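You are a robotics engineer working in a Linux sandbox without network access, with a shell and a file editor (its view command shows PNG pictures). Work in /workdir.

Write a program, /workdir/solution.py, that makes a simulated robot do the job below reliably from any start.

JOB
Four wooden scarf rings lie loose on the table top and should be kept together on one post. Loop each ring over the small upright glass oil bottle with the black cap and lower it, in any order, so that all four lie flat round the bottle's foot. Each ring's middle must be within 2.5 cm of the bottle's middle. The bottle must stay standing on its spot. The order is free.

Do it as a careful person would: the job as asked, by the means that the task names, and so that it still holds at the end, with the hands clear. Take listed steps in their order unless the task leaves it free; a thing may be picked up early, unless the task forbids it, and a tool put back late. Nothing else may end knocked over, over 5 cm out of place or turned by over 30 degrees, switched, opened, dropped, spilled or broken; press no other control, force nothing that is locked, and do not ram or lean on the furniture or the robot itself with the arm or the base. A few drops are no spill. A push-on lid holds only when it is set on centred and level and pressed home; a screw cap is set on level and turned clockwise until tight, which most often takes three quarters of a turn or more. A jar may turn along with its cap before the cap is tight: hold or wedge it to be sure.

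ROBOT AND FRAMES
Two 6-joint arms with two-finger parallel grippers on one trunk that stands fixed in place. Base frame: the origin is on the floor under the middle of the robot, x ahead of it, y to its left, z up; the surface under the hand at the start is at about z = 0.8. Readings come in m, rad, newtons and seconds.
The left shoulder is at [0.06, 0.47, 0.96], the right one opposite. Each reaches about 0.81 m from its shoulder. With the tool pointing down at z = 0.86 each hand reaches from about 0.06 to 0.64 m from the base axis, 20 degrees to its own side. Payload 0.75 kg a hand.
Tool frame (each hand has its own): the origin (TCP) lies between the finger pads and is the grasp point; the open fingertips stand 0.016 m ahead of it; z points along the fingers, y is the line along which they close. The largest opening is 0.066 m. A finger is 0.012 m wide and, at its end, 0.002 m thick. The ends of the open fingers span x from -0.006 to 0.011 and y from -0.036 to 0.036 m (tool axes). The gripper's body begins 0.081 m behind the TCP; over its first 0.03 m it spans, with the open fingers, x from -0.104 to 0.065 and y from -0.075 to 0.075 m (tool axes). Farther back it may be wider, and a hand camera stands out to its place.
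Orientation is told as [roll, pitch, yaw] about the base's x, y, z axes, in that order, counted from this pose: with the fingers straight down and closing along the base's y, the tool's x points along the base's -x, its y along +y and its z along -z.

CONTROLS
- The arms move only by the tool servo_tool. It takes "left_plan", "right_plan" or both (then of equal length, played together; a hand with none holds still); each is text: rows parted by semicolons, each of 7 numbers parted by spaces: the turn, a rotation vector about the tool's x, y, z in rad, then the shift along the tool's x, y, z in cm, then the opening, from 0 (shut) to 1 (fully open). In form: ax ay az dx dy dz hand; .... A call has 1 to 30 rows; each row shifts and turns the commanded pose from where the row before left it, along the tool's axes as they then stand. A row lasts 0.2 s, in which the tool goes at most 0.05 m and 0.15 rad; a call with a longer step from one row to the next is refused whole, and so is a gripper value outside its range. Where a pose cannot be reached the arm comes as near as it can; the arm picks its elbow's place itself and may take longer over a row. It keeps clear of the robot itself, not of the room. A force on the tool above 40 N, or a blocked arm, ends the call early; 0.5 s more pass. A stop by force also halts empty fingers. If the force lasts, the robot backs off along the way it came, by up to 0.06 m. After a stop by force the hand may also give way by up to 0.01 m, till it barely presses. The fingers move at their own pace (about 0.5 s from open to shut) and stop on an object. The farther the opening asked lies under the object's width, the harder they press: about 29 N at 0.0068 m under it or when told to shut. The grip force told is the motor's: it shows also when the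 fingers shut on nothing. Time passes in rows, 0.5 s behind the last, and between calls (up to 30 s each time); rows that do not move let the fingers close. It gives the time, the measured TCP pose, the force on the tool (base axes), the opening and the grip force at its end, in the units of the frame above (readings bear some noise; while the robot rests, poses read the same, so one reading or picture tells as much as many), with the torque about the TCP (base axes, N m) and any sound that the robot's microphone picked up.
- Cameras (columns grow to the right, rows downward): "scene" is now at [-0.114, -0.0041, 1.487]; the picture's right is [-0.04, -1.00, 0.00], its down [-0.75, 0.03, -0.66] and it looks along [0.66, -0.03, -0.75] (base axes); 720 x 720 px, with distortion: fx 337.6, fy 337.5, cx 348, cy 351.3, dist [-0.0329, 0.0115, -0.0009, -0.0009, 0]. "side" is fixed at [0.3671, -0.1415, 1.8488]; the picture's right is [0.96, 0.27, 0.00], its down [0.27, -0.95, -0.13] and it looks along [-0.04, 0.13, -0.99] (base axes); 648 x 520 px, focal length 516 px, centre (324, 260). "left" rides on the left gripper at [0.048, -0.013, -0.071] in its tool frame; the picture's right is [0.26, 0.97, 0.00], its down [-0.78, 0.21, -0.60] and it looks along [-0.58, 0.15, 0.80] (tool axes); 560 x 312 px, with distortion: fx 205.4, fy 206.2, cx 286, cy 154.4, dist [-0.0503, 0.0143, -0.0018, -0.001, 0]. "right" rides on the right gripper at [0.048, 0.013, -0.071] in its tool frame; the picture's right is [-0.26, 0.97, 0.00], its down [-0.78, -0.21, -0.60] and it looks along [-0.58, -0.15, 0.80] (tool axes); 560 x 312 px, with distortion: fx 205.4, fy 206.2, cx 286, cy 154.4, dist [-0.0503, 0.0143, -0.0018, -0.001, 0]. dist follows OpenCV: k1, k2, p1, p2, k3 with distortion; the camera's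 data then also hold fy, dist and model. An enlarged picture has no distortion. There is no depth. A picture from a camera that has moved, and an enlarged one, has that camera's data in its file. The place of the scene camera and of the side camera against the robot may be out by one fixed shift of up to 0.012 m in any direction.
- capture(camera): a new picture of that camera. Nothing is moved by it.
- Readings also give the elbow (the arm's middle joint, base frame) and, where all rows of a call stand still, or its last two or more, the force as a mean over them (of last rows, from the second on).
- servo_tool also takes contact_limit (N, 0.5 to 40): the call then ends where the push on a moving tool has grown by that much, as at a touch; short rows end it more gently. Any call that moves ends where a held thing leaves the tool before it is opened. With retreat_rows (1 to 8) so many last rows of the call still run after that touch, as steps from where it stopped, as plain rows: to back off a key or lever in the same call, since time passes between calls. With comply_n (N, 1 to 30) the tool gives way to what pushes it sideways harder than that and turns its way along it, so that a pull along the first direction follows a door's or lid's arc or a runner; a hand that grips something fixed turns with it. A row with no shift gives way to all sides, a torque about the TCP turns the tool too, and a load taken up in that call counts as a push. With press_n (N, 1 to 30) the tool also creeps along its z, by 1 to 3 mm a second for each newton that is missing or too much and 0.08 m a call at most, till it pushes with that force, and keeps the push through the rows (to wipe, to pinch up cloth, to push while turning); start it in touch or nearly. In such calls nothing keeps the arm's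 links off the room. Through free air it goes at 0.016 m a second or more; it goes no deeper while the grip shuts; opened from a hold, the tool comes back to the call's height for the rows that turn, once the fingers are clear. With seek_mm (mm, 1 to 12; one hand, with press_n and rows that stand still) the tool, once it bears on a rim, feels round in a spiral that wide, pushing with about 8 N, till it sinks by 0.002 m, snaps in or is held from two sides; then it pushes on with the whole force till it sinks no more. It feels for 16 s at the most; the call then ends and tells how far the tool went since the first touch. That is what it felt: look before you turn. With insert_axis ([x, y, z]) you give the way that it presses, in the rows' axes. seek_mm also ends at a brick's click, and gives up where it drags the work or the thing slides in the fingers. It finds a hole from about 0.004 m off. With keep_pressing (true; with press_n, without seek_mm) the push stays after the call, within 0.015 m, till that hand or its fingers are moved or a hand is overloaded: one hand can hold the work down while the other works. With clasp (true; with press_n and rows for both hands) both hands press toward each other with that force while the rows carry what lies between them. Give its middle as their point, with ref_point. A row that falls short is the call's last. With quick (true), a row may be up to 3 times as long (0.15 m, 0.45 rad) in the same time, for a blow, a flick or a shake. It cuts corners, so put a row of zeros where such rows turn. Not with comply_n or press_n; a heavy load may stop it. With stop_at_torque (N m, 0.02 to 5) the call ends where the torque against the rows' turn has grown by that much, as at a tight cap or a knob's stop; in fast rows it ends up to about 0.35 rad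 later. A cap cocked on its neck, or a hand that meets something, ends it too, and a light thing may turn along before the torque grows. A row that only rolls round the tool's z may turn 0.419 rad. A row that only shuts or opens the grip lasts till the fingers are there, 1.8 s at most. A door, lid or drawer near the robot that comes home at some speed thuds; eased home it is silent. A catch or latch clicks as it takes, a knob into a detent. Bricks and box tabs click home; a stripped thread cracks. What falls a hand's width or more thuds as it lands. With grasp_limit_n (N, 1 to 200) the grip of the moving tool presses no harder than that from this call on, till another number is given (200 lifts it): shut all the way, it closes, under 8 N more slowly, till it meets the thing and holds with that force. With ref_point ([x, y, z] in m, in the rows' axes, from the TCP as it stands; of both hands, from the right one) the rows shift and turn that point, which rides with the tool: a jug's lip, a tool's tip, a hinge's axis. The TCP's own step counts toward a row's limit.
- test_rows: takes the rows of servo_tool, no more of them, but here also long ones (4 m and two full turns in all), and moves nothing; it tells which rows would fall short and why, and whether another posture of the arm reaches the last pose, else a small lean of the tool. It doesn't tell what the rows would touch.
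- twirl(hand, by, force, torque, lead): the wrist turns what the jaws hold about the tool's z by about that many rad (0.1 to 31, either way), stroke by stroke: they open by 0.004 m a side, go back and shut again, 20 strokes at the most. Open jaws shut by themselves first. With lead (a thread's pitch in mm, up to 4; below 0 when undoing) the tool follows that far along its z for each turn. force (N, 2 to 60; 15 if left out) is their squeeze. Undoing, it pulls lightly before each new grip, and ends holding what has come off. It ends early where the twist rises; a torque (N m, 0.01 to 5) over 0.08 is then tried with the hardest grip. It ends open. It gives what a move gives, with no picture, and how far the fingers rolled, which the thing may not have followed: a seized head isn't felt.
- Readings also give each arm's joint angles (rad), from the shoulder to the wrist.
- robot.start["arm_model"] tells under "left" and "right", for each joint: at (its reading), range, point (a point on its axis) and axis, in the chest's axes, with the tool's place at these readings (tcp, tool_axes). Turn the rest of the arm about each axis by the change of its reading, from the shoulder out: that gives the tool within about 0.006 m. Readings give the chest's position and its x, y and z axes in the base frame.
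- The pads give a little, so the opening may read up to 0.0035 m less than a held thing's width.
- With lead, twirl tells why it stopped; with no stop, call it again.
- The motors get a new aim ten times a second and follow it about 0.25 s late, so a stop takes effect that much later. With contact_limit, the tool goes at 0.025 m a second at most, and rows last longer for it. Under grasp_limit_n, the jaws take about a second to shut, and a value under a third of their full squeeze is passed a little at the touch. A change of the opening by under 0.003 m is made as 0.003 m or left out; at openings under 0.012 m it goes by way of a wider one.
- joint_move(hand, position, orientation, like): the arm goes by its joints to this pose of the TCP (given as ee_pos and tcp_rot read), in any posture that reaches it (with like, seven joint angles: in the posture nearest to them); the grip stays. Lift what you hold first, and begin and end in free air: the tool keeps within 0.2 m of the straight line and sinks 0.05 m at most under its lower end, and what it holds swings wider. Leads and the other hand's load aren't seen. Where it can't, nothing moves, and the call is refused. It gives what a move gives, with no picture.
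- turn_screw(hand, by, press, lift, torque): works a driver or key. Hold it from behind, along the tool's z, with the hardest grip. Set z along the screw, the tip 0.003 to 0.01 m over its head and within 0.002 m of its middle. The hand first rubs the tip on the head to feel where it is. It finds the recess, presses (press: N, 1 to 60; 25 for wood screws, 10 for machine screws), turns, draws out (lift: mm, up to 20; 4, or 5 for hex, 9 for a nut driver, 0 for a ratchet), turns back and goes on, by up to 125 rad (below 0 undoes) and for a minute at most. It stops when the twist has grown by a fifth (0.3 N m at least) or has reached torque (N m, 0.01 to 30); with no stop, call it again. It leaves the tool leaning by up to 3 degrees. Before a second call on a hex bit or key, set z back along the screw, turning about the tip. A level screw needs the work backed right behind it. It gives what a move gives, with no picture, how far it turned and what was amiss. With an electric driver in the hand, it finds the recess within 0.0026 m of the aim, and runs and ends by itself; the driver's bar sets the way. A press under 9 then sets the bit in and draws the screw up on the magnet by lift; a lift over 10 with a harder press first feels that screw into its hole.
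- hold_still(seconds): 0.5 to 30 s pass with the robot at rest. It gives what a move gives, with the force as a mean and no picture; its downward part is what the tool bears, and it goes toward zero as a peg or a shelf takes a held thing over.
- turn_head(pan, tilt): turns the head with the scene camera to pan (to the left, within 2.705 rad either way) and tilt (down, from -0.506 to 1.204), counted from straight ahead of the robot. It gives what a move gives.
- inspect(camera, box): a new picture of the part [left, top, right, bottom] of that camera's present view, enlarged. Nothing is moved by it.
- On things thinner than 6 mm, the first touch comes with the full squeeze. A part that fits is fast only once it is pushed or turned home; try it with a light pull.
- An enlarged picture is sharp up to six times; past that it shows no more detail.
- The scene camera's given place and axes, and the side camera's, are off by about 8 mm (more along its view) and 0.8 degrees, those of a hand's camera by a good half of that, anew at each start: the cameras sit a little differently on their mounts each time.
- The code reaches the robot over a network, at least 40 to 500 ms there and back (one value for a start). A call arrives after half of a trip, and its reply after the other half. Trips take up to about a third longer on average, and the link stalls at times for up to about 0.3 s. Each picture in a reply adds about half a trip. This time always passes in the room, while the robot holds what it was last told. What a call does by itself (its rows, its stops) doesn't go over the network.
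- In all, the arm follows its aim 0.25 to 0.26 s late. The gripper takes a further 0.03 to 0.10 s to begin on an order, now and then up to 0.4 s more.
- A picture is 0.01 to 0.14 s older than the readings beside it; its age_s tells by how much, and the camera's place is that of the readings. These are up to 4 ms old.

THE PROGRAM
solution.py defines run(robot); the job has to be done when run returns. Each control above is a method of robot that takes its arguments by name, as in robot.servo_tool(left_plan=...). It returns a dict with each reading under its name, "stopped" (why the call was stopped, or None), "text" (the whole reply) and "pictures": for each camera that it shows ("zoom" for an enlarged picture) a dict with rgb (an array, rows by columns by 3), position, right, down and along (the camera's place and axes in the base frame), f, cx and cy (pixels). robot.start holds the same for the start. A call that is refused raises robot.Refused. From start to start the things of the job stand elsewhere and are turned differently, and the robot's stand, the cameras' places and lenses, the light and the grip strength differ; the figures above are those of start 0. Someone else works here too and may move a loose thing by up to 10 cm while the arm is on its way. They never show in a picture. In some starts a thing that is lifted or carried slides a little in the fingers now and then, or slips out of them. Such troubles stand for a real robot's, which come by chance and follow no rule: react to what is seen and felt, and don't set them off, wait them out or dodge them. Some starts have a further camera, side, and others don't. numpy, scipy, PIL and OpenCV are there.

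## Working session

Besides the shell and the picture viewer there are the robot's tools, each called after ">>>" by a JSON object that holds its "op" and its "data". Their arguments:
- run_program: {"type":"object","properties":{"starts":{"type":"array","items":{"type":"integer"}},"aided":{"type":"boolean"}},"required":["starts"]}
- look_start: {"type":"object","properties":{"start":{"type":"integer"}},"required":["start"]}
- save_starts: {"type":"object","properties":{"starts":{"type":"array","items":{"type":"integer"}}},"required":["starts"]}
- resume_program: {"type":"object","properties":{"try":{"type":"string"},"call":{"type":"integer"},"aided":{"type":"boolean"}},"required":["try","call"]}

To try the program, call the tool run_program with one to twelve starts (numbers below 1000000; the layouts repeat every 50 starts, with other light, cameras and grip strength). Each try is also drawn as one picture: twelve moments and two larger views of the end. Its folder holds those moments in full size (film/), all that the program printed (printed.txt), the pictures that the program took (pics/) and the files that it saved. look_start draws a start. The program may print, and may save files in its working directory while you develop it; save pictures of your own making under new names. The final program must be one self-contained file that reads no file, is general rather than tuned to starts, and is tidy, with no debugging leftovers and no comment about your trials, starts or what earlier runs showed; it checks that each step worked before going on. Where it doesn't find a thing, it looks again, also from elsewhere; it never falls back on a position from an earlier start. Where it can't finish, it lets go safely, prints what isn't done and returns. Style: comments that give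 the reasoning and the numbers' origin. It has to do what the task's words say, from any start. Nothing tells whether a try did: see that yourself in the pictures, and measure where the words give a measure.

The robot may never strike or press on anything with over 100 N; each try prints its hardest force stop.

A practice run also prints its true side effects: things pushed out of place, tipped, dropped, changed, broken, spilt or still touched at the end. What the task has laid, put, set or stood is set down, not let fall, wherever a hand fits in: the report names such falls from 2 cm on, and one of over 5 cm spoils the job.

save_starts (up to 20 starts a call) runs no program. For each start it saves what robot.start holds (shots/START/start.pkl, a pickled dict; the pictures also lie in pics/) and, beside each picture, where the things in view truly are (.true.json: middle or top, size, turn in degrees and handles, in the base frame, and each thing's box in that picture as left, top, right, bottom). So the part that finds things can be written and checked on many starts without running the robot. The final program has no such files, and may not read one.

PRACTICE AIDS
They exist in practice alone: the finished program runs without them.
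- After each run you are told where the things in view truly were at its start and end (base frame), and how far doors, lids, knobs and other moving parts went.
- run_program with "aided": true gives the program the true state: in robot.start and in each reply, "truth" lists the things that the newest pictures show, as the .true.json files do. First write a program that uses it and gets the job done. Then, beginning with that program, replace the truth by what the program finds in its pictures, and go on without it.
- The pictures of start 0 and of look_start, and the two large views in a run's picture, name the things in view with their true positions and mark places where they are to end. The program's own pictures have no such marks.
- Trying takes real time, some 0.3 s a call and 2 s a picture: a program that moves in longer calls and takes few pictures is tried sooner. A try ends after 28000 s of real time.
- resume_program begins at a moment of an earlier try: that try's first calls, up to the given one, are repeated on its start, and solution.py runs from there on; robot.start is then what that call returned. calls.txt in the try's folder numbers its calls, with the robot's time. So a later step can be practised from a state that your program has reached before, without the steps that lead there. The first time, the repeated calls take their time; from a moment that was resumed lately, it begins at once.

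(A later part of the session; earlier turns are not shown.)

```bash
cd /workdir; wc -l dev/main.py; sed -n 1,420p dev/main.py
```

```text
1219 dev/main.py
"""Loop four wooden scarf rings over a small glass bottle and lay them flat round its foot.

A ring's hole is only 7 mm a side wider than the bottle, the bottle tips at a light touch, and the
hands truly lie some millimetres and degrees from where they are read. So the head camera only says
roughly where things are. All fine work is steered by the hand's own camera, which shows the fingers,
the ring and the bottle in one picture, so that the errors of the arm's readings drop out.

Each round looks at the table afresh, pinches one loose ring by its wall, carries it over the cap,
lowers it in steps (each one only once ring and bottle are seen in line), lets go on the stack and
looks at the result. A step that fails its check ends the round, and the next one starts from what
is seen then.

Units are metres and radians. "Axes" are 3 x 3 matrices whose columns are a thing's x, y and z.
"""
import cv2
import numpy as np
from scipy.spatial.transform import Rotation

# From the description of the job and the robot.
RINGS = 4
TOLERANCE = 0.025                       # a ring's middle from the bottle's
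TABLE_Z = 0.8
FULL_OPENING = 0.066
TOOL_DOWN = np.diag([-1.0, 1.0, -1.0])  # the tool's axes at roll = pitch = yaw = 0

# Sizes measured on enlarged pictures. A ring is a round tube bent into a twelve-cornered loop.
RING_R, TUBE_R = 0.0278, 0.0035           # from the ring's middle to a corner of the tube's centre line
RING_FLAT = RING_R * np.cos(np.pi / 12)   # and to the middle of a straight piece
BOTTLE_R, BOTTLE_H = 0.0164, 0.083        # the height is rounded up, as it serves for clearance
LABEL_Z = (0.0042, 0.0375)
CAP_R, CAP_Z, CAP_ROUNDING = 0.0116, (0.0631, 0.0805), 0.0023
TIP = np.array([0.0045, 0.0, 0.0155])     # the point between the fingers' ends, in the tool frame

CARRY_Z = TABLE_Z + BOTTLE_H + 0.035      # hands and rings travel this high: over the cap, even if they sag

UP = np.array([0.0, 0.0, 1.0])
STILL = np.zeros(6)                       # a row that neither turns nor shifts


class Setback(Exception):
    """A step did not pass its check."""


# ------------------------------------------------------------------ geometry

def unit(v):
    return v / np.maximum(np.linalg.norm(v, axis=-1, keepdims=True), 1e-12)


def turn(vector):
    return Rotation.from_rotvec(vector).as_matrix()


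def turn_vector(matrix):
    return Rotation.from_matrix(matrix).as_rotvec()


def level(v):
    return np.asarray(v) * [1.0, 1.0, 0.0]


def at_height(point, z):
    return level(point) + z * UP


def gap(a, b):
    """The distance as seen from above."""
    return np.linalg.norm(level(a - b))


def heading(angle):
    return np.array([np.cos(angle), np.sin(angle), 0.0])


def circle(count):
    return np.array([heading(2 * np.pi * k / count) for k in range(count)])


def tilt(axes):
    return np.arccos(min(abs(axes[2, 2]), 1.0))


# A ring in its own frame: its corners, four points on each straight piece with that piece's
# direction, and the directions from its middle to the straight pieces.
RING_CORNERS = RING_R * circle(12)
RING_SIDES = np.roll(RING_CORNERS, -1, axis=0) - RING_CORNERS
RING_POINTS = np.concatenate([RING_CORNERS + part * RING_SIDES for part in (0.14, 0.38, 0.62, 0.86)])
RING_TANGENTS = np.tile(unit(RING_SIDES), (4, 1))
RING_FLATS = unit(RING_CORNERS + 0.5 * RING_SIDES)


# ------------------------------------------------------------------ pictures

class View:
    """A picture with its camera. What is hidden or outside of it reads as NaN."""

    def __init__(self, picture, eye=None, axes=None):
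        self.rgb = picture["rgb"].astype(np.float32)
        self.eye = np.array(picture["position"], float) if eye is None else eye
        self.axes = np.c_[picture["right"], picture["down"], picture["along"]] if axes is None else axes
        self.focal = np.array([picture["f"], picture.get("fy", picture["f"])])
        # The camera's data count from a pixel's corner, OpenCV counts from its middle.
        self.centre = np.array([picture["cx"], picture["cy"]]) - 0.5
        self.dist = np.array(picture.get("dist", np.zeros(5)))
        self.hidden = np.zeros(self.rgb.shape[:2], np.uint8)

    def project(self, points):
        local = (np.asarray(points) - self.eye) @ self.axes
        depth = np.maximum(local[..., 2], 1e-3)
        x, y = local[..., 0] / depth, local[..., 1] / depth
        k1, k2, p1, p2, k3 = self.dist
        r2 = np.minimum(x * x + y * y, 4.0)  # the lens model means nothing far outside the picture
        gain = 1 + r2 * (k1 + r2 * (k2 + r2 * k3))
        bent = [x * gain + 2 * p1 * x * y + p2 * (r2 + 2 * x * x),
                y * gain + 2 * p2 * x * y + p1 * (r2 + 2 * y * y)]
        return np.stack(bent, -1) * self.focal + self.centre

    def sample(self, image, points):
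        pixels = self.project(points).astype(np.float32)
        return cv2.remap(image, pixels[..., 0], pixels[..., 1], cv2.INTER_LINEAR,
                         borderMode=cv2.BORDER_CONSTANT, borderValue=(np.nan,) * 4)

    def hide(self, points):
        """Blank out what a convex body with these corners covers."""
        outline = cv2.convexHull(np.clip(self.project(points), -5000, 5000).astype(np.int32))
        cv2.fillConvexPoly(self.hidden, outline, 1)

    def hide_ring(self, centre, axes):
        blob = (TUBE_R + 0.001) * circle(8) @ self.axes.T
        for corner, side in zip(centre + RING_CORNERS @ axes.T, RING_SIDES @ axes.T):
            self.hide(corner + np.r_[blob, blob + side])

    def masked(self, image):
        return np.where(self.hidden > 0, np.nan, image).astype(np.float32)

    def brightness(self):
        return self.masked(cv2.GaussianBlur(self.rgb.mean(2), (0, 0), 0.8))

    def warmth(self, around):
        """How much redder each pixel is than the table top round this point.

        Taking the table's own ratio of red to blue as zero cancels the camera's colour cast, and
        shadows too, which keep that ratio. Only the wood stands out.
        """
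        rgb = cv2.GaussianBlur(self.rgb, (0, 0), 0.8)
        spots = around + np.array([radius * circle(60) for radius in (0.04, 0.06, 0.08, 0.11)])
        red, blue = (self.sample(self.masked(rgb[..., c]), spots).ravel() for c in (0, 2))
        seen = np.isfinite(red)
        if seen.sum() < 20:
            red, blue = rgb[..., 0].ravel(), rgb[..., 2].ravel()
        else:
            red, blue = red[seen], blue[seen]
        lit = red >= 0.8 * np.median(red)
        ratio = np.median(red[lit] / (blue[lit] + 1))
        return self.masked((rgb[..., 0] - ratio * rgb[..., 2]) / (np.median(red[lit]) + 1))

    def wood(self, around):
        """Warmth with the rings' highlights filled in.

        Glare bleaches one flank of a tube, which would make it seem narrower and to one side. So
        nearly white streaks, narrower than a tube close by (15 pixels), count as the wood next to them.
        """
        warmth, rgb = self.warmth(around), cv2.GaussianBlur(self.rgb, (0, 0), 0.8)
        streaks = cv2.morphologyEx(rgb[..., 1], cv2.MORPH_TOPHAT, np.ones((13, 13))) > 20
        beside = cv2.dilate(np.nan_to_num(warmth), np.ones((9, 9)))
        return self.masked(np.where(streaks & (rgb[..., 0] > 235), beside, warmth))

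    def box_around(self, points, margin):
        """The part to enlarge: inside the picture, and 40 pixels wide and high at least."""
        height, width = self.hidden.shape
        around = margin * np.r_[self.axes.T[:2], -self.axes.T[:2]]
        pixels = self.project(np.reshape(points, (-1, 1, 3)) + around).reshape(-1, 2)
        low = np.clip(pixels.min(0), 0, [width - 40, height - 40])
        high = np.clip(pixels.max(0), low + 40, [width, height])
        return [int(v) for v in (*low, *high)]


# ------------------------------------------------------------------ fitting a known shape to edges
# There is no depth, but the things' sizes are known, so their outlines give their whole pose.

STEP = 0.00025       # edges are searched for in steps of half a pixel of a hand camera at 0.1 m
EDGE_NOISE = 0.0007  # and are taken to be right to a pixel and a half


class Fit:
    """A pose with its doubt (the covariance of shift and turn).

    seen is the share of the outline that is in view; match is the share of that which lies on an
    edge. The true thing gives a match of 0.7 to 1 in a clear view, and bare table under 0.3.
    """

    def __init__(self, origin, axes, doubt, match=0.0, seen=0.0):
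        self.origin, self.axes, self.doubt, self.match, self.seen = origin, axes, doubt, match, seen

    def good(self, match, seen):
        return self.match >= match and self.seen >= seen

    def merit(self):
        return self.match * self.seen


def doubt_of(across, height, lean, yaw):
    return np.diag(np.square([across, across, height, lean, lean, yaw]))


def rises(profile, span):
    """At each step along the profiles, the mean of span steps ahead less that of span steps behind."""
    windows = np.lib.stride_tricks.sliding_window_view(profile, span, axis=1).mean(2)
    return windows[:, span + 1:] - windows[:, :-span - 1]


def profiles(view, image, points, normals, half_steps):
    offsets = np.arange(-half_steps, half_steps + 1) * STEP
    return view.sample(image, points[:, None] + normals[:, None] * offsets[:, None])


def best_offsets(scores):
    """For each profile: where its peak is, how high (0 if it is cut off), and whether it is in view."""
    reach = scores.shape[1] // 2
    known = np.isfinite(scores)
    scores = np.where(known, scores, 0.0)
    best = scores.argmax(1)
    rows = np.arange(len(scores))
    before, after = np.maximum(best - 1, 0), np.minimum(best + 1, 2 * reach)
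    peak, left, right = scores[rows, best], scores[rows, before], scores[rows, after]
    inside = (np.abs(best - reach) < reach) & known[rows, before] & known[rows, after]
    fine = 0.5 * (right - left) / np.maximum(2 * peak - left - right, 1e-9)  # the top of a parabola
    return (best - reach + fine) * STEP, peak * inside, known[:, reach]


def fit_pose(measure, guess, reaches):
    """Draw the guess onto the edges, searching less far each time.

    measure(origin, axes, steps) gives points of the outline, their normals, the offsets to the
    edges found, a weight from 0 to 1 for each, and which are in view. The guess's doubt holds what
    the picture leaves open, and edges far from the rest count for little.
    """
    origin, axes = guess.origin, guess.axes
    stiffness = EDGE_NOISE ** 2 * np.linalg.inv(guess.doubt)
    for reach in reaches:
        points, normals, offsets, weights, in_view = measure(origin, axes, round(reach / STEP))
        design = np.c_[normals, np.cross(points - origin, normals)]
        drift = np.r_[origin - guess.origin, turn_vector(axes @ guess.axes.T)]
        change = np.zeros(6)
        for _ in range(6):
            misses = offsets - design @ change
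            trust = weights / (1 + (4 * misses / reach) ** 2)
            firmness = design.T @ (design * trust[:, None]) + stiffness
            change = np.linalg.solve(firmness, design.T @ (trust * offsets) - stiffness @ drift)
        origin, axes = origin + change[:3], turn(change[3:]) @ axes
    on_edge = (weights > 0.3) * np.exp(-(misses / 0.0008) ** 2)
    match = on_edge.sum() / max(in_view.sum(), 1)
    return Fit(origin, axes, EDGE_NOISE ** 2 * np.linalg.inv(firmness), match, in_view.mean())


def table_grid(centre, half_x, half_y):
    """Level points 1 mm apart; the half widths are in mm."""
    x, y = np.meshgrid(np.arange(-half_x, half_x + 1), np.arange(-half_y, half_y + 1), indexing="ij")
    return centre + 0.001 * np.dstack([x, y, 0 * x])


def peaks(scores, grid, count, apart):
    scores = np.nan_to_num(scores)
    found = []
    for _ in range(count):
        at = np.unravel_index(scores.argmax(), scores.shape)
        if scores[at] <= 0:
            break
        found.append((grid[at], scores[at]))
        scores[np.linalg.norm(grid - grid[at], axis=2) < apart] = 0
    return found


# ------------------------------------------------------------------ seeing rings

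def tube_lines(view, centre, axes):
    """Points on a ring's centre line, and the directions across its tube as the camera sees it."""
    points = centre + RING_POINTS @ axes.T
    return points, unit(np.cross(RING_TANGENTS @ axes.T, points - view.eye))


def wood_weights(strength, in_view):
    """Edges count against this ring's usual one, or against 0.1, which is more than grain gives."""
    usual = max(np.percentile(strength[in_view], 75) if in_view.any() else 0.0, 0.1)
    return np.clip(1.6 * strength / usual - 0.4, 0, 1)


def fit_ring(view, warmth, guess):
    """Fit a ring that stands out alone: warmth rises, and falls again a tube's width farther on."""
    half, span = round(TUBE_R / STEP), 7

    def measure(origin, axes, reach):
        points, across = tube_lines(view, origin, axes)
        rise = rises(profiles(view, warmth, points, across, reach + half + span), span)
        scores = np.sqrt(np.maximum(rise[:, :-2 * half], 0) * np.maximum(-rise[:, 2 * half:], 0))
        offsets, strength, in_view = best_offsets(scores)
        return points, across, offsets, wood_weights(strength, in_view), in_view

    return fit_pose(measure, guess, (0.008, 0.005, 0.003, 0.002, 0.002))


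def leaning_rings(view, warmth, spot, doubt):
    """Fits to a ring at this spot that has one side up, on another ring or on the stack.

    Among so many guesses one half fits almost anything, so only clear matches count. Nor does a ring
    count that is under 20 degrees from edge on: that is a mere streak, like the table's edge.
    """
    back = view.eye - spot
    for lean in np.radians([12, 24]):
        for hinge in circle(8):
            fit = fit_ring(view, warmth, Fit(spot + back * RING_R * np.sin(lean) / back[2], turn(lean * hinge), doubt))
            if fit.match > 0.6 and fit.axes[:, 2] @ unit(back) > np.sin(np.radians(20)):
                yield fit


def find_rings(view, centre, half_x, half_y, count, doubt):
    """Fits to the most ring-like spots of the table within so many mm of the centre."""
    warmth = view.wood(centre)
    grid = table_grid(at_height(centre, TABLE_Z + TUBE_R), half_x + 40, half_y + 40)
    top_view = np.nan_to_num(view.sample(warmth, grid))
    # Seen from above, a ring is a warm circle with bare table inside and outside of it.
    off_line = np.abs(np.hypot(*np.mgrid[-40:41, -40:41]) - 1000 * RING_FLAT)
    on, beside = off_line < 4, (off_line > 6) & (off_line < 11)
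    scores = cv2.filter2D(np.clip(top_view, -0.1, 0.5), -1, np.float32(on / on.sum() - beside / beside.sum()))
    rings = []
    for spot, score in peaks(scores[40:-40, 40:-40], grid[40:-40, 40:-40], count, 0.02):
        if score > 0.03:
            # Twelve corners repeat every 30 degrees, so three turns cover them all.
            guesses = [Fit(spot, turn(UP * yaw), doubt) for yaw in np.radians([0, 10, 20])]
            ring = max((fit_ring(view, warmth, guess) for guess in guesses), key=Fit.merit)
            if ring.match < 0.8:
                ring = max([ring, *leaning_rings(view, warmth, spot, doubt)], key=Fit.merit)
            rings.append(ring)
    return rings


def find_top_ring(view, foot):
    """Fit the uppermost ring round the bottle, by its upper edges: the lower ones merge with the stack."""
    # The bottle above its label hides the far side of the stack.
    rim = circle(16)
    view.hide(foot + np.r_[BOTTLE_R * rim + 0.042 * UP, BOTTLE_R * rim + 0.05 * UP, CAP_R * rim + CAP_Z[1] * UP])
    warmth, span = view.wood(foot), 5

    def measure(origin, axes, reach):
        points, across = tube_lines(view, origin, axes)
        across = across * np.where(across[:, 2:] > 0, 1, -1)
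        points = points + TUBE_R * across
        offsets, strength, in_view = best_offsets(-rises(profiles(view, warmth, points, across, reach + span), span))
        return points, across, offsets, wood_weights(strength, in_view), in_view

    guesses = [Fit(foot + (2 * below + 1) * TUBE_R * UP, turn(UP * yaw), doubt_of(0.004, 0.004, 0.1, 0.2))
               for below in range(RINGS) for yaw in np.radians([0, 15])]
    return max((fit_pose(measure, guess, (0.005, 0.003, 0.002, 0.0015)) for guess in guesses), key=Fit.merit)


# ------------------------------------------------------------------ seeing the bottle
# The glass shows whatever is behind it, so only the black cap and the pale label are used.

NEAR_REACHES = (0.003, 0.002, 0.0015, 0.0015)
WIDE_REACHES = (0.006, 0.004) + NEAR_REACHES
# Where the label is as bright as the table, its sides and its lower edge don't show, and the cap may
# glare; half of the outline is left even then. A fit to the wrong place matches less.
BOTTLE_MATCH = 0.5


def bottle_outline(eye, foot, axes):
    """Points on the edges of cap and label, their outward normals, and how brightness changes there.

    That is 1 where it rises outward, -1 where it falls and 0 where it may do either.
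    """
    local_eye = (eye - foot) @ axes
    facing, distance = np.arctan2(local_eye[1], local_eye[0]), np.hypot(*local_eye[:2])
    # The angles from the front at which the line of sight grazes each cylinder.
    cap_rim, label_rim = (np.arccos(min(radius / max(distance, 1e-6), 0.9)) for radius in (CAP_R, BOTTLE_R))
    edges = []

    def sides(radius, rim, heights, sign):
        for out in (heading(facing + rim), heading(facing - rim)):
            edges.extend((radius * out + height * UP, UP, out, sign, 0.0) for height in heights)

    def arc(radius, height, angles, out, sign, rounding=0.0):
        for angle in facing + angles:
            edges.append((radius * heading(angle) + height * UP, heading(angle + np.pi / 2), out, sign, rounding))

    far_side = np.linspace(cap_rim, 2 * np.pi - cap_rim, 18)
    arc(CAP_R - CAP_ROUNDING, CAP_Z[1] - CAP_ROUNDING, far_side, UP, 1, CAP_ROUNDING)
    sides(CAP_R, cap_rim, np.linspace(CAP_Z[0] + 0.002, CAP_Z[1] - 0.004, 6), 1)
    arc(CAP_R, CAP_Z[0], np.linspace(-0.9, 0.9, 10) * cap_rim, -UP, 1)
    arc(BOTTLE_R, LABEL_Z[1], np.linspace(-0.85, 0.85, 14) * label_rim, UP, -1)
    sides(BOTTLE_R, label_rim, np.linspace(LABEL_Z[0] + 0.004, LABEL_Z[1] - 0.004, 6), 0)
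    arc(BOTTLE_R, LABEL_Z[0], np.linspace(-0.9, 0.9, 8) * label_rim, -UP, -1)
    points, tangents, outward, signs, roundings = (np.array(column) for column in zip(*edges))
    normals = unit(np.cross(tangents, points - local_eye))
    normals *= np.sign((normals * (outward + 0.1 * unit(level(points)))).sum(1))[:, None]
    return foot + (points + normals * roundings[:, None]) @ axes.T, normals @ axes.T, signs


def bottle_image(view, around):
    """Brightness with the rings blanked out, lest their edges be taken for the label's."""
    rings = np.nan_to_num(view.warmth(around)) > 0.25
    rings = cv2.dilate(cv2.morphologyEx(rings.astype(np.uint8), cv2.MORPH_OPEN, np.ones((3, 3))), np.ones((5, 5)))
    return np.where(rings > 0, np.nan, view.brightness()).astype(np.float32)


def fit_bottle(view, image, guess, reaches):
    def measure(origin, axes, reach):
        points, normals, signs = bottle_outline(view.eye, origin, axes)
        profile = profiles(view, image, points, normals, reach + 3)
        # Contrast is taken against the local brightness, so that edges count in shadow too.
        rise = rises(profile / (np.nan_to_num(profile, nan=128).mean(1, keepdims=True) + 8), 3)
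        offsets, strength, in_view = best_offsets(np.where(signs[:, None] == 0, np.abs(rise), signs[:, None] * rise))
        return points, normals, offsets, np.clip(strength / 0.2 - 0.2, 0, 1), in_view

    return fit_pose(measure, guess, reaches)


def bottle_spots(view, near, half_x, half_y):
    """The five likeliest places for the bottle's foot within so many mm.

    There the cap is darker than all round it, and the label is lighter than the glass above it.
```

```bash
cd /workdir; sed -n 420,820p dev/main.py
```

```text
    There the cap is darker than all round it, and the label is lighter than the glass above it.
    """
    blue = view.masked(np.log(cv2.GaussianBlur(view.rgb[..., 2], (0, 0), 0.8) + 8))
    feet = table_grid(near, half_x, half_y)[::2, ::2]
    front = unit(level(view.eye - feet))
    side = np.cross(UP, front)

    def shades(height, spots):
        return np.array([view.sample(blue, feet + height * UP + a * front + b * side) for a, b in spots])

    def mean(values):
        return np.nansum(values, 0) / np.where(np.isfinite(values).any(0), np.isfinite(values).sum(0), np.nan)

    cap = np.fmax.reduce(shades(np.mean(CAP_Z), 0.006 * circle(4)[:, :2]))
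    beside_cap = np.fmin.reduce(shades(np.mean(CAP_Z), [(0, -0.019), (0, 0.019), (-0.025, 0)]))
    round_front = [BOTTLE_R * heading(angle)[:2] for angle in (-0.9, -0.3, 0.3, 0.9)]
    # The label is read just under its upper edge, where a full stack does not cover it.
    label, glass = (mean(shades(LABEL_Z[1] + step, round_front)) for step in (-0.0065, 0.0065))
    scores = np.sqrt(np.maximum(beside_cap - cap, 0) * np.maximum(label - glass, 0))
    return [foot for foot, _ in peaks(scores, feet, 5, 0.008)]


def find_bottle(view, near, half, doubt):
    image = bottle_image(view, near)
    feet = [near] + bottle_spots(view, near, half, half)
    return max((fit_bottle(view, image, Fit(foot, np.eye(3), doubt), WIDE_REACHES) for foot in feet), key=Fit.merit)


# ------------------------------------------------------------------ seeing the fingers
# Their shape is as the hand cameras show it, in the tool frame.

# Cuts across a finger, a little oversize: the way back from its end, its span in x, and its span
# in y counted outward from its pad.
FINGER_CUTS = ((0.000, (-0.0015, 0.0105), (-0.0008, 0.0012)),
               (0.042, (-0.0160, 0.0200), (0.0020, 0.0195)),
               (0.052, (-0.0200, 0.0300), (0.0020, 0.0270)),
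               (0.072, (-0.0280, 0.0320), (0.0040, 0.0300)))


def finger_pieces(opening):
    """The corners of convex bodies that cover the fingers."""
    for side in (-1, 1):
        cuts = [[(x, side * (opening / 2 + y), TIP[2] - back) for x in xs for y in ys] for back, xs, ys in FINGER_CUTS]
        for lower, upper in zip(cuts, cuts[1:]):
            yield np.array(lower + upper)


def finger_outline(opening):
    """Points and directions along the last 3 cm of each finger: its back, its end and its pad."""
    points, tangents = [], []
    for side in (-1, 1):
        near = np.array([0.0097, side * opening / 2, TIP[2]])
        far = np.array([-0.0006, side * (opening / 2 - 0.0002), TIP[2]])
        back = near + 0.03 * np.array([0.204, side * 0.43, -1])
        pad = far + 0.03 * np.array([-0.33, side * 0.084, -1])
        for a, b, parts in ((back, near, np.linspace(0, 0.88, 12)), (near, far, np.linspace(0.25, 0.75, 6)),
                            (far, pad, np.linspace(0.1, 1, 12))):
            points += list(a + parts[:, None] * (b - a))
            tangents += [side * unit(b - a)] * len(parts)
    return np.array(points), np.array(tangents)


def fit_fingers(view, opening):
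    """How far the dark fingers appear shifted and turned about the camera from where they belong."""
    brightness = view.brightness() + 8
    outline, tangents = finger_outline(opening)
    outward = unit(np.cross(outline - view.eye, tangents))
    # The camera can sit farther off than a finger is wide, so all shifts are tried before the fit.
    across, along = np.linspace(-0.014, 0.014, 29), np.linspace(-0.018, 0.018, 13)
    shifts = np.stack(np.meshgrid(across, across, along), -1).reshape(-1, 3) @ view.axes.T
    outside, inside = (view.sample(np.log(brightness), outline + shifts[:, None] + step * outward)
                       for step in (0.001, -0.001))
    shift = shifts[np.clip(np.nan_to_num(outside - inside), -0.4, 0.4).mean(1).argmax()]
    image = brightness / np.median(brightness)

    def measure(origin, axes, reach):
        points = origin + (outline - view.eye) @ axes.T
        normals = unit(np.cross(points - view.eye, tangents @ axes.T))
        offsets, strength, in_view = best_offsets(rises(profiles(view, image, points, normals, reach + 3), 3))
        return points, normals, offsets, np.clip(strength / 0.1, 0, 1), in_view

    guess = Fit(view.eye + shift, np.eye(3), doubt_of(0.02, 0.02, 0.02, 0.02))
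    return fit_pose(measure, guess, (0.003, 0.002, 0.001, 0.001))


# ------------------------------------------------------------------ the robot

def rows_between(first, second):
    """Rows from one pose (place, axes) to another, each under the limits of 0.15 rad and 0.05 m."""
    spin, shift = turn_vector(first[1].T @ second[1]), (second[0] - first[0]) @ first[1]
    count = int(max(np.linalg.norm(spin) / 0.145, np.linalg.norm(shift) / 0.048)) + 1
    return [np.r_[spin, 100 * shift @ turn(spin * k / count)] / count for k in range(count)]


def dead_band(joints):
    """How far the command must lead each joint before it moves, backward and forward.

    These are the differences between commanded and reached angles: friction over stiffness. At the
    shoulder the lead for lifting grows as the arm reaches out.
    """
    backward = [-0.0022, -0.012 - 0.030 * max(0.0, np.sin(joints[1])), -0.007, 0, -0.003, 0]
    return np.array(backward), np.array([0.0022, 0.014, 0.007, 0, 0.003, 0])


class Arm:
    """One arm with its gripper and its camera."""

    JOINTS = [0, 1, 3, 4, 5, 6]  # of the seven angles read, the third is fixed at zero

    def __init__(self, robot, name):
        self.robot, self.name = robot, name
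        start = robot.start
        model = start["arm_model"][name]
        chest, chest_axes = np.array(start["chest position"]), np.array(start["chest axes"])
        self.home_joints = np.array(model["at"])[self.JOINTS]
        self.limits = np.array(model["range"])[self.JOINTS]
        self.pivots = chest + np.array(model["point"])[self.JOINTS] @ chest_axes
        self.hinges = unit(np.array(model["axis"])[self.JOINTS] @ chest_axes)
        self.home_tcp = chest + np.array(model["tcp"]) @ chest_axes
        self.home_axes = turn(turn_vector((np.array(model["tool_axes"]) @ chest_axes).T))
        self.shoulder = self.pivots[1]
        self.side = np.sign(self.shoulder[1])
        self.skew = np.eye(3)     # the turn from the hand as read to the hand as it truly stands
        self.play = np.zeros(6)   # how far the command now leads each joint
        self.asked_opening = FULL_OPENING
        self.read(start)
        self.lens = start["pictures"][name]
        self.mount = self.find_mount()

    def read(self, reply):
        self.tcp = np.array(reply[self.name + "_ee_pos"])
        self.read_axes = Rotation.from_euler("xyz", reply[self.name + "_tcp_rot"]).as_matrix() @ TOOL_DOWN
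        self.opening = reply[self.name + "_grip_width"]
        # The joints are made to agree with the pose read, as the model is only good to 6 mm.
        self.joints = self.solve(self.tcp, self.read_axes, np.array(reply[self.name + "_joint angles"])[self.JOINTS])[0]

    @property
    def axes(self):
        return self.skew @ self.read_axes

    @property
    def tip(self):
        return self.tcp + self.axes @ TIP

    def forward(self, joints):
        """The TCP, the tool's axes and the Jacobian at these joint angles."""
        rotation, shift, pivots, hinges = np.eye(3), np.zeros(3), [], []
        steps = turn(self.hinges * (joints - self.home_joints)[:, None])
        for pivot, hinge, step in zip(self.pivots, self.hinges, steps):
            pivots.append(rotation @ pivot + shift)
            hinges.append(rotation @ hinge)
            shift = shift + rotation @ (pivot - step @ pivot)
            rotation = rotation @ step
        tcp = rotation @ self.home_tcp + shift
        return tcp, rotation @ self.home_axes, np.c_[np.cross(hinges, tcp - np.array(pivots)), hinges].T

    def solve(self, tcp, axes, joints):
        """Joint angles near the given ones for this pose, and whether they reach it."""
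        for _ in range(40):
            at, turned, jacobian = self.forward(joints)
            error = np.r_[tcp - at, turn_vector(axes @ turned.T)]
            if np.abs(error).max() < 1e-5:
                return joints, True
            step = np.linalg.solve(jacobian.T @ jacobian + 1e-6 * np.eye(6), jacobian.T @ error)
            joints = np.clip(joints + step * min(1.0, 0.4 / np.abs(step).max()), *self.limits.T)
        return joints, False

    def posture(self, tip, axes):
        """Like solve, but always with the elbow up and the wrist bent down."""
        outward = unit(level(tip - self.shoulder))
        waist = np.arctan2(-self.side * outward[1], outward[0])
        inward = level(axes[:, 1]) * -self.side
        roll = np.pi / 2 + self.side * np.arctan2(np.cross(outward, inward)[2], outward @ inward)
        roll = (roll + np.pi) % (2 * np.pi) - np.pi
        return self.solve(tip - axes @ TIP, self.skew.T @ axes, np.array([waist, 0.2, 1.6, 0.0, 1.0, roll]))

    def leaning(self, inward, lean):
        """Tool axes for a ring's wall: the fingers close along inward, and their ends lean that way.

        That takes the wide gripper body back from the ring's hole, and puts the camera at the side,
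        from where it sees both the ring and what goes through it.
        """
        z = inward * np.sin(lean) - UP * np.cos(lean)
        y = -self.side * (inward * np.cos(lean) + UP * np.sin(lean))
        return np.c_[np.cross(y, z), y, z]

    def move(self, tip, axes=None, opening=None, pace=0.025, far=False):
        """Take the fingers' ends along a straight line, by pace per row; tells why it stopped, if it did.

        A joint that reverses stands still until the command has crossed its dead band, which would
        bend the path by up to a centimetre. So each command leads by that band, and crosses it first
        where it is wide. A far move ends in the usual posture, the others in the nearest one.
        """
        axes = self.axes if axes is None else axes
        if opening is not None:
            self.asked_opening = opening
        goal_tcp, goal_axes = tip - axes @ TIP, self.skew.T @ axes
        goal = self.posture(tip, axes)[0] if far else self.solve(goal_tcp, goal_axes, self.joints)[0]
        count = int(np.ceil(max(np.linalg.norm(goal_tcp - self.tcp) / pace,
                                np.linalg.norm(turn_vector(self.read_axes.T @ goal_axes)) / 0.1,
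                                np.abs(goal - self.joints).max() / 0.12, 1)))
        start = joints = self.joints
        play = self.play
        commands = [self.forward(joints + play)[:2]]
        for part in np.arange(1, count + 1) / count:
            guess = start + part * (goal - start)
            ahead = self.solve(self.tcp + part * (goal_tcp - self.tcp), self.forward(guess)[1], guess)[0]
            low, high = dead_band(ahead)
            change = (ahead - joints) * count  # under 0.0012 rad, half a mm at the hand, a joint may rest
            wanted = np.where(change > 0.0012, high, np.where(change < -0.0012, low, np.clip(play, low, high)))
            if np.abs(wanted - play).max() > 0.01:
                commands.append(self.forward(joints + wanted)[:2])
            joints, play = ahead, wanted
            commands.append(self.forward(joints + play)[:2])
        rows = [row for pair in zip(commands, commands[1:]) for row in rows_between(*pair)]
        stopped = self.send(rows + [STILL] * 2)  # the arm follows 0.25 s late
        # A joint that went along is at the edge of its band; for the others the lead is as read.
        went_along = (self.joints - start) * play > 0.0015 * np.abs(play)
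        lead = np.clip(joints + play - self.joints, *dead_band(self.joints))
        self.play = np.zeros(6) if stopped else np.where(went_along, play, lead)
        return stopped

    def send(self, rows, **options):
        lines = [" ".join(f"{v:.5f}" for v in (*row, self.asked_opening / FULL_OPENING)) for row in rows]
        for first in range(0, len(lines), 30):  # a call takes 30 rows at most
            reply = self.robot.servo_tool(**{self.name + "_plan": "; ".join(lines[first:first + 30])}, **options)
            self.read(reply)
            if reply["stopped"]:
                return reply["stopped"]
        return None

    def touch(self):
        """Creep along the fingers, some millimetres a call, until they bear on something and get no farther.

        Pressing, unlike a stop on contact, is not misled by the joints' friction.
        """
        for _ in range(8):
            before = self.tip
            if self.send([STILL] * 5, press_n=2) or (self.tip - before) @ self.axes[:, 2] < 0.001:
                return

    def grip(self, opening):
        self.asked_opening = opening
        if self.send([STILL] * 3):  # a stop by force halts the fingers half way
            self.send([STILL] * 3)

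    def holds(self):
        """Told to shut, the fingers stand about a tube's 7 mm apart, less what the pads give."""
        return self.asked_opening == 0 and 0.003 < self.opening < 0.011

    def find_mount(self):
        """The camera's place and axes in the tool frame, corrected so that the fingers appear where they are."""
        given = View(self.lens)
        eye, axes = (given.eye - self.tcp) @ self.read_axes, self.read_axes.T @ given.axes
        fit = fit_fingers(View(self.lens, eye, axes), self.opening)
        if fit.good(0.75, 0.9):
            return eye + (eye - fit.origin) @ fit.axes, fit.axes.T @ axes
        return eye, axes

    def view(self, picture):
        view = View(picture, self.tcp + self.axes @ self.mount[0], self.axes @ self.mount[1])
        for piece in finger_pieces(self.opening):
            view.hide(self.tcp + piece @ self.axes.T)
        return view

    def look(self):
        return self.view(self.robot.capture(camera=self.name)["pictures"][self.name])

    def zoom(self, points, margin):
        box = self.view(self.lens).box_around(points, margin)
        return self.view(self.robot.inspect(camera=self.name, box=box)["pictures"]["zoom"])

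    def trim(self, fit):
        """Take this thing as level: what it seems to tilt is the error of the hand's reading."""
        correction = turn(np.cross(fit.axes[:, 2], UP))
        self.skew = correction @ self.skew
        fit.origin = self.tcp + correction @ (fit.origin - self.tcp)
        fit.axes = correction @ fit.axes


class Head:
    """The scene camera. bias moves it so that it agrees with the hands about the bottle's place."""

    def __init__(self, robot):
        self.robot, self.bias, self.whole = robot, np.zeros(3), None

    def view(self, picture):
        return View(picture, np.array(picture["position"]) + self.bias)

    def look(self):
        self.whole = self.view(self.robot.capture(camera="scene")["pictures"]["scene"])
        return self.whole

    def zoom(self, points, margin):
        box = self.whole.box_around(points, margin)
        return self.view(self.robot.inspect(camera="scene", box=box)["pictures"]["zoom"])


class BottleTrack:
    """Where the bottle is in one arm's readings, with the tool axes that this arm places rings with.

    Close by, the camera looks almost along the bottle and the fingers hide much of it, so each
    picture only refines what earlier ones from the side have shown (a Kalman filter).
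    """

    def __init__(self, arm, axes, fit):
        self.arm, self.axes = arm, axes
        self.take(fit)

    def take(self, fit):
        """The bottle stands upright, so its seeming tilt is the error of the hand's reading."""
        arm = self.arm
        self.skew = arm.skew = fit.axes.T @ arm.skew
        self.foot, self.doubt, self.seen_from = arm.tcp + (fit.origin - arm.tcp) @ fit.axes, fit.doubt, arm.tcp

    def resume(self):
        """The arm's errors go with its posture: back at the bottle they are about what they were there."""
        self.arm.skew = self.skew
        self.doubt = self.doubt + doubt_of(0.002, 0.002, 0.01, 0.01)

    def update(self, view):
        # Doubt about the hand's turn becomes doubt about the place as the hand travels; on top of
        # that, the readings are allowed to drift by 0.4 mm and 1 % of the way.
        way = self.arm.tcp - self.seen_from
        carry = np.eye(6)
        carry[:3, 3:] = np.cross(np.eye(3), way)
        drift = 0.0004 + 0.01 * np.linalg.norm(way)
        guess = Fit(self.foot, np.eye(3), carry @ self.doubt @ carry.T + doubt_of(drift, drift, 0.003, 0.003))
        image = bottle_image(view, self.foot)
        fit = fit_bottle(view, image, guess, NEAR_REACHES)
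        if fit.match < 0.7:
            fit = max(fit, fit_bottle(view, image, guess, WIDE_REACHES), key=Fit.merit)
        if fit.good(BOTTLE_MATCH, 0.12):
            self.take(fit)
        return fit


class Held:
    """A ring in the fingers. It may slide there, so each picture measures it anew."""

    def __init__(self, arm, ring):
        self.arm = arm
        self.note(ring)

    def note(self, ring):
        self.offset, self.turned = (ring.origin - self.arm.tip) @ self.arm.axes, self.arm.axes.T @ ring.axes

    def pose(self):
        return self.arm.tip + self.arm.axes @ self.offset, self.arm.axes @ self.turned

    def move(self, underside, axes, **options):
        """Take the ring's middle over this point, and the lowest part of ring and fingers to its height."""
        tip = underside + (TUBE_R + RING_R * np.sin(tilt(axes @ self.turned))) * UP - axes @ self.offset
        # With the hand leaning, the outer finger ends up to 3.5 mm under the point between the two.
        # If it bore on the table, the play in the joints would let the hand skid toward the bottle.
        return self.arm.move(at_height(tip, max(tip[2], underside[2] + 0.0035)), axes, **options)

    def lift(self):
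        self.move(at_height(self.pose()[0], CARRY_Z), self.arm.axes)

    def look(self):
        """Measure the ring, and give the picture with the ring blanked out."""
        arm = self.arm
        if not arm.holds():
            raise Setback("the ring slipped out of the fingers")
        view = arm.look()
        centre, axes = self.pose()
        high_up = centre[2] > TABLE_Z + BOTTLE_H  # lower, the white label would pass for glare on the ring
        warmth = (view.wood if high_up else view.warmth)(at_height(centre, TABLE_Z))
        doubt = doubt_of(0.004, 0.004, 0.1, 0.1)
        fit = fit_ring(view, warmth, Fit(centre, axes, doubt))
        # Low down, a poor match comes from the stack behind the ring. High up it means that the ring
        # has swung in the grip, so look for it farther round.
        if high_up and fit.match < 0.7:
            for swing in turn(0.3 * circle(8) @ arm.axes.T):
                guess = Fit(arm.tip + swing @ (centre - arm.tip), swing @ axes, doubt)
                fit = max(fit, fit_ring(view, warmth, guess), key=Fit.merit)
            if not fit.good(0.6, 0.25):
                raise Setback("the ring is not seen in the fingers")
        if fit.good(0.6, 0.25):
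            self.note(fit)
        view.hide_ring(*self.pose())
        return view


# ------------------------------------------------------------------ where the hands can go

# The hand picks with a slight lean, and leans more at the bottle, to keep fingers and gripper body
# clear of it. The difference is the ring's tilt on the way down: at 9 to 13 degrees it takes only
# about 1 mm from the hole's width. More lean also bends the elbow more, so each lean comes with the
# bend that it must give: under 0.8 rad the joints' friction alone reads as nearly the 40 N that end
# a call. The second list is for a bottle that no arm reaches otherwise.
PICK_LEAN = np.radians(15)
PLACE_LEANS = ([(np.radians(24), 0.9), (np.radians(28), 0.55)], [(np.radians(32), 0.55)])
# Open for a pick, the fingers have 5.5 mm on each side of the tube. At the bottle the inner finger
# has only the 7 mm between ring and glass, so they open just 2.5 mm a side.
PICK_OPENING, RELEASE_OPENING = 0.018, 0.012
# Boxes round the hand in the tool frame: the body as described, then three steps down the fingers.
HAND_BOXES = [((-0.104, -0.075, -0.25), (0.075, 0.075, -0.06)), ((-0.028, -0.04, -0.06), (0.032, 0.04, -0.03)),
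              ((-0.016, -0.028, -0.03), (0.02, 0.028, -0.005)), ((-0.008, -0.018, -0.005), (0.015, 0.018, TIP[2]))]
```

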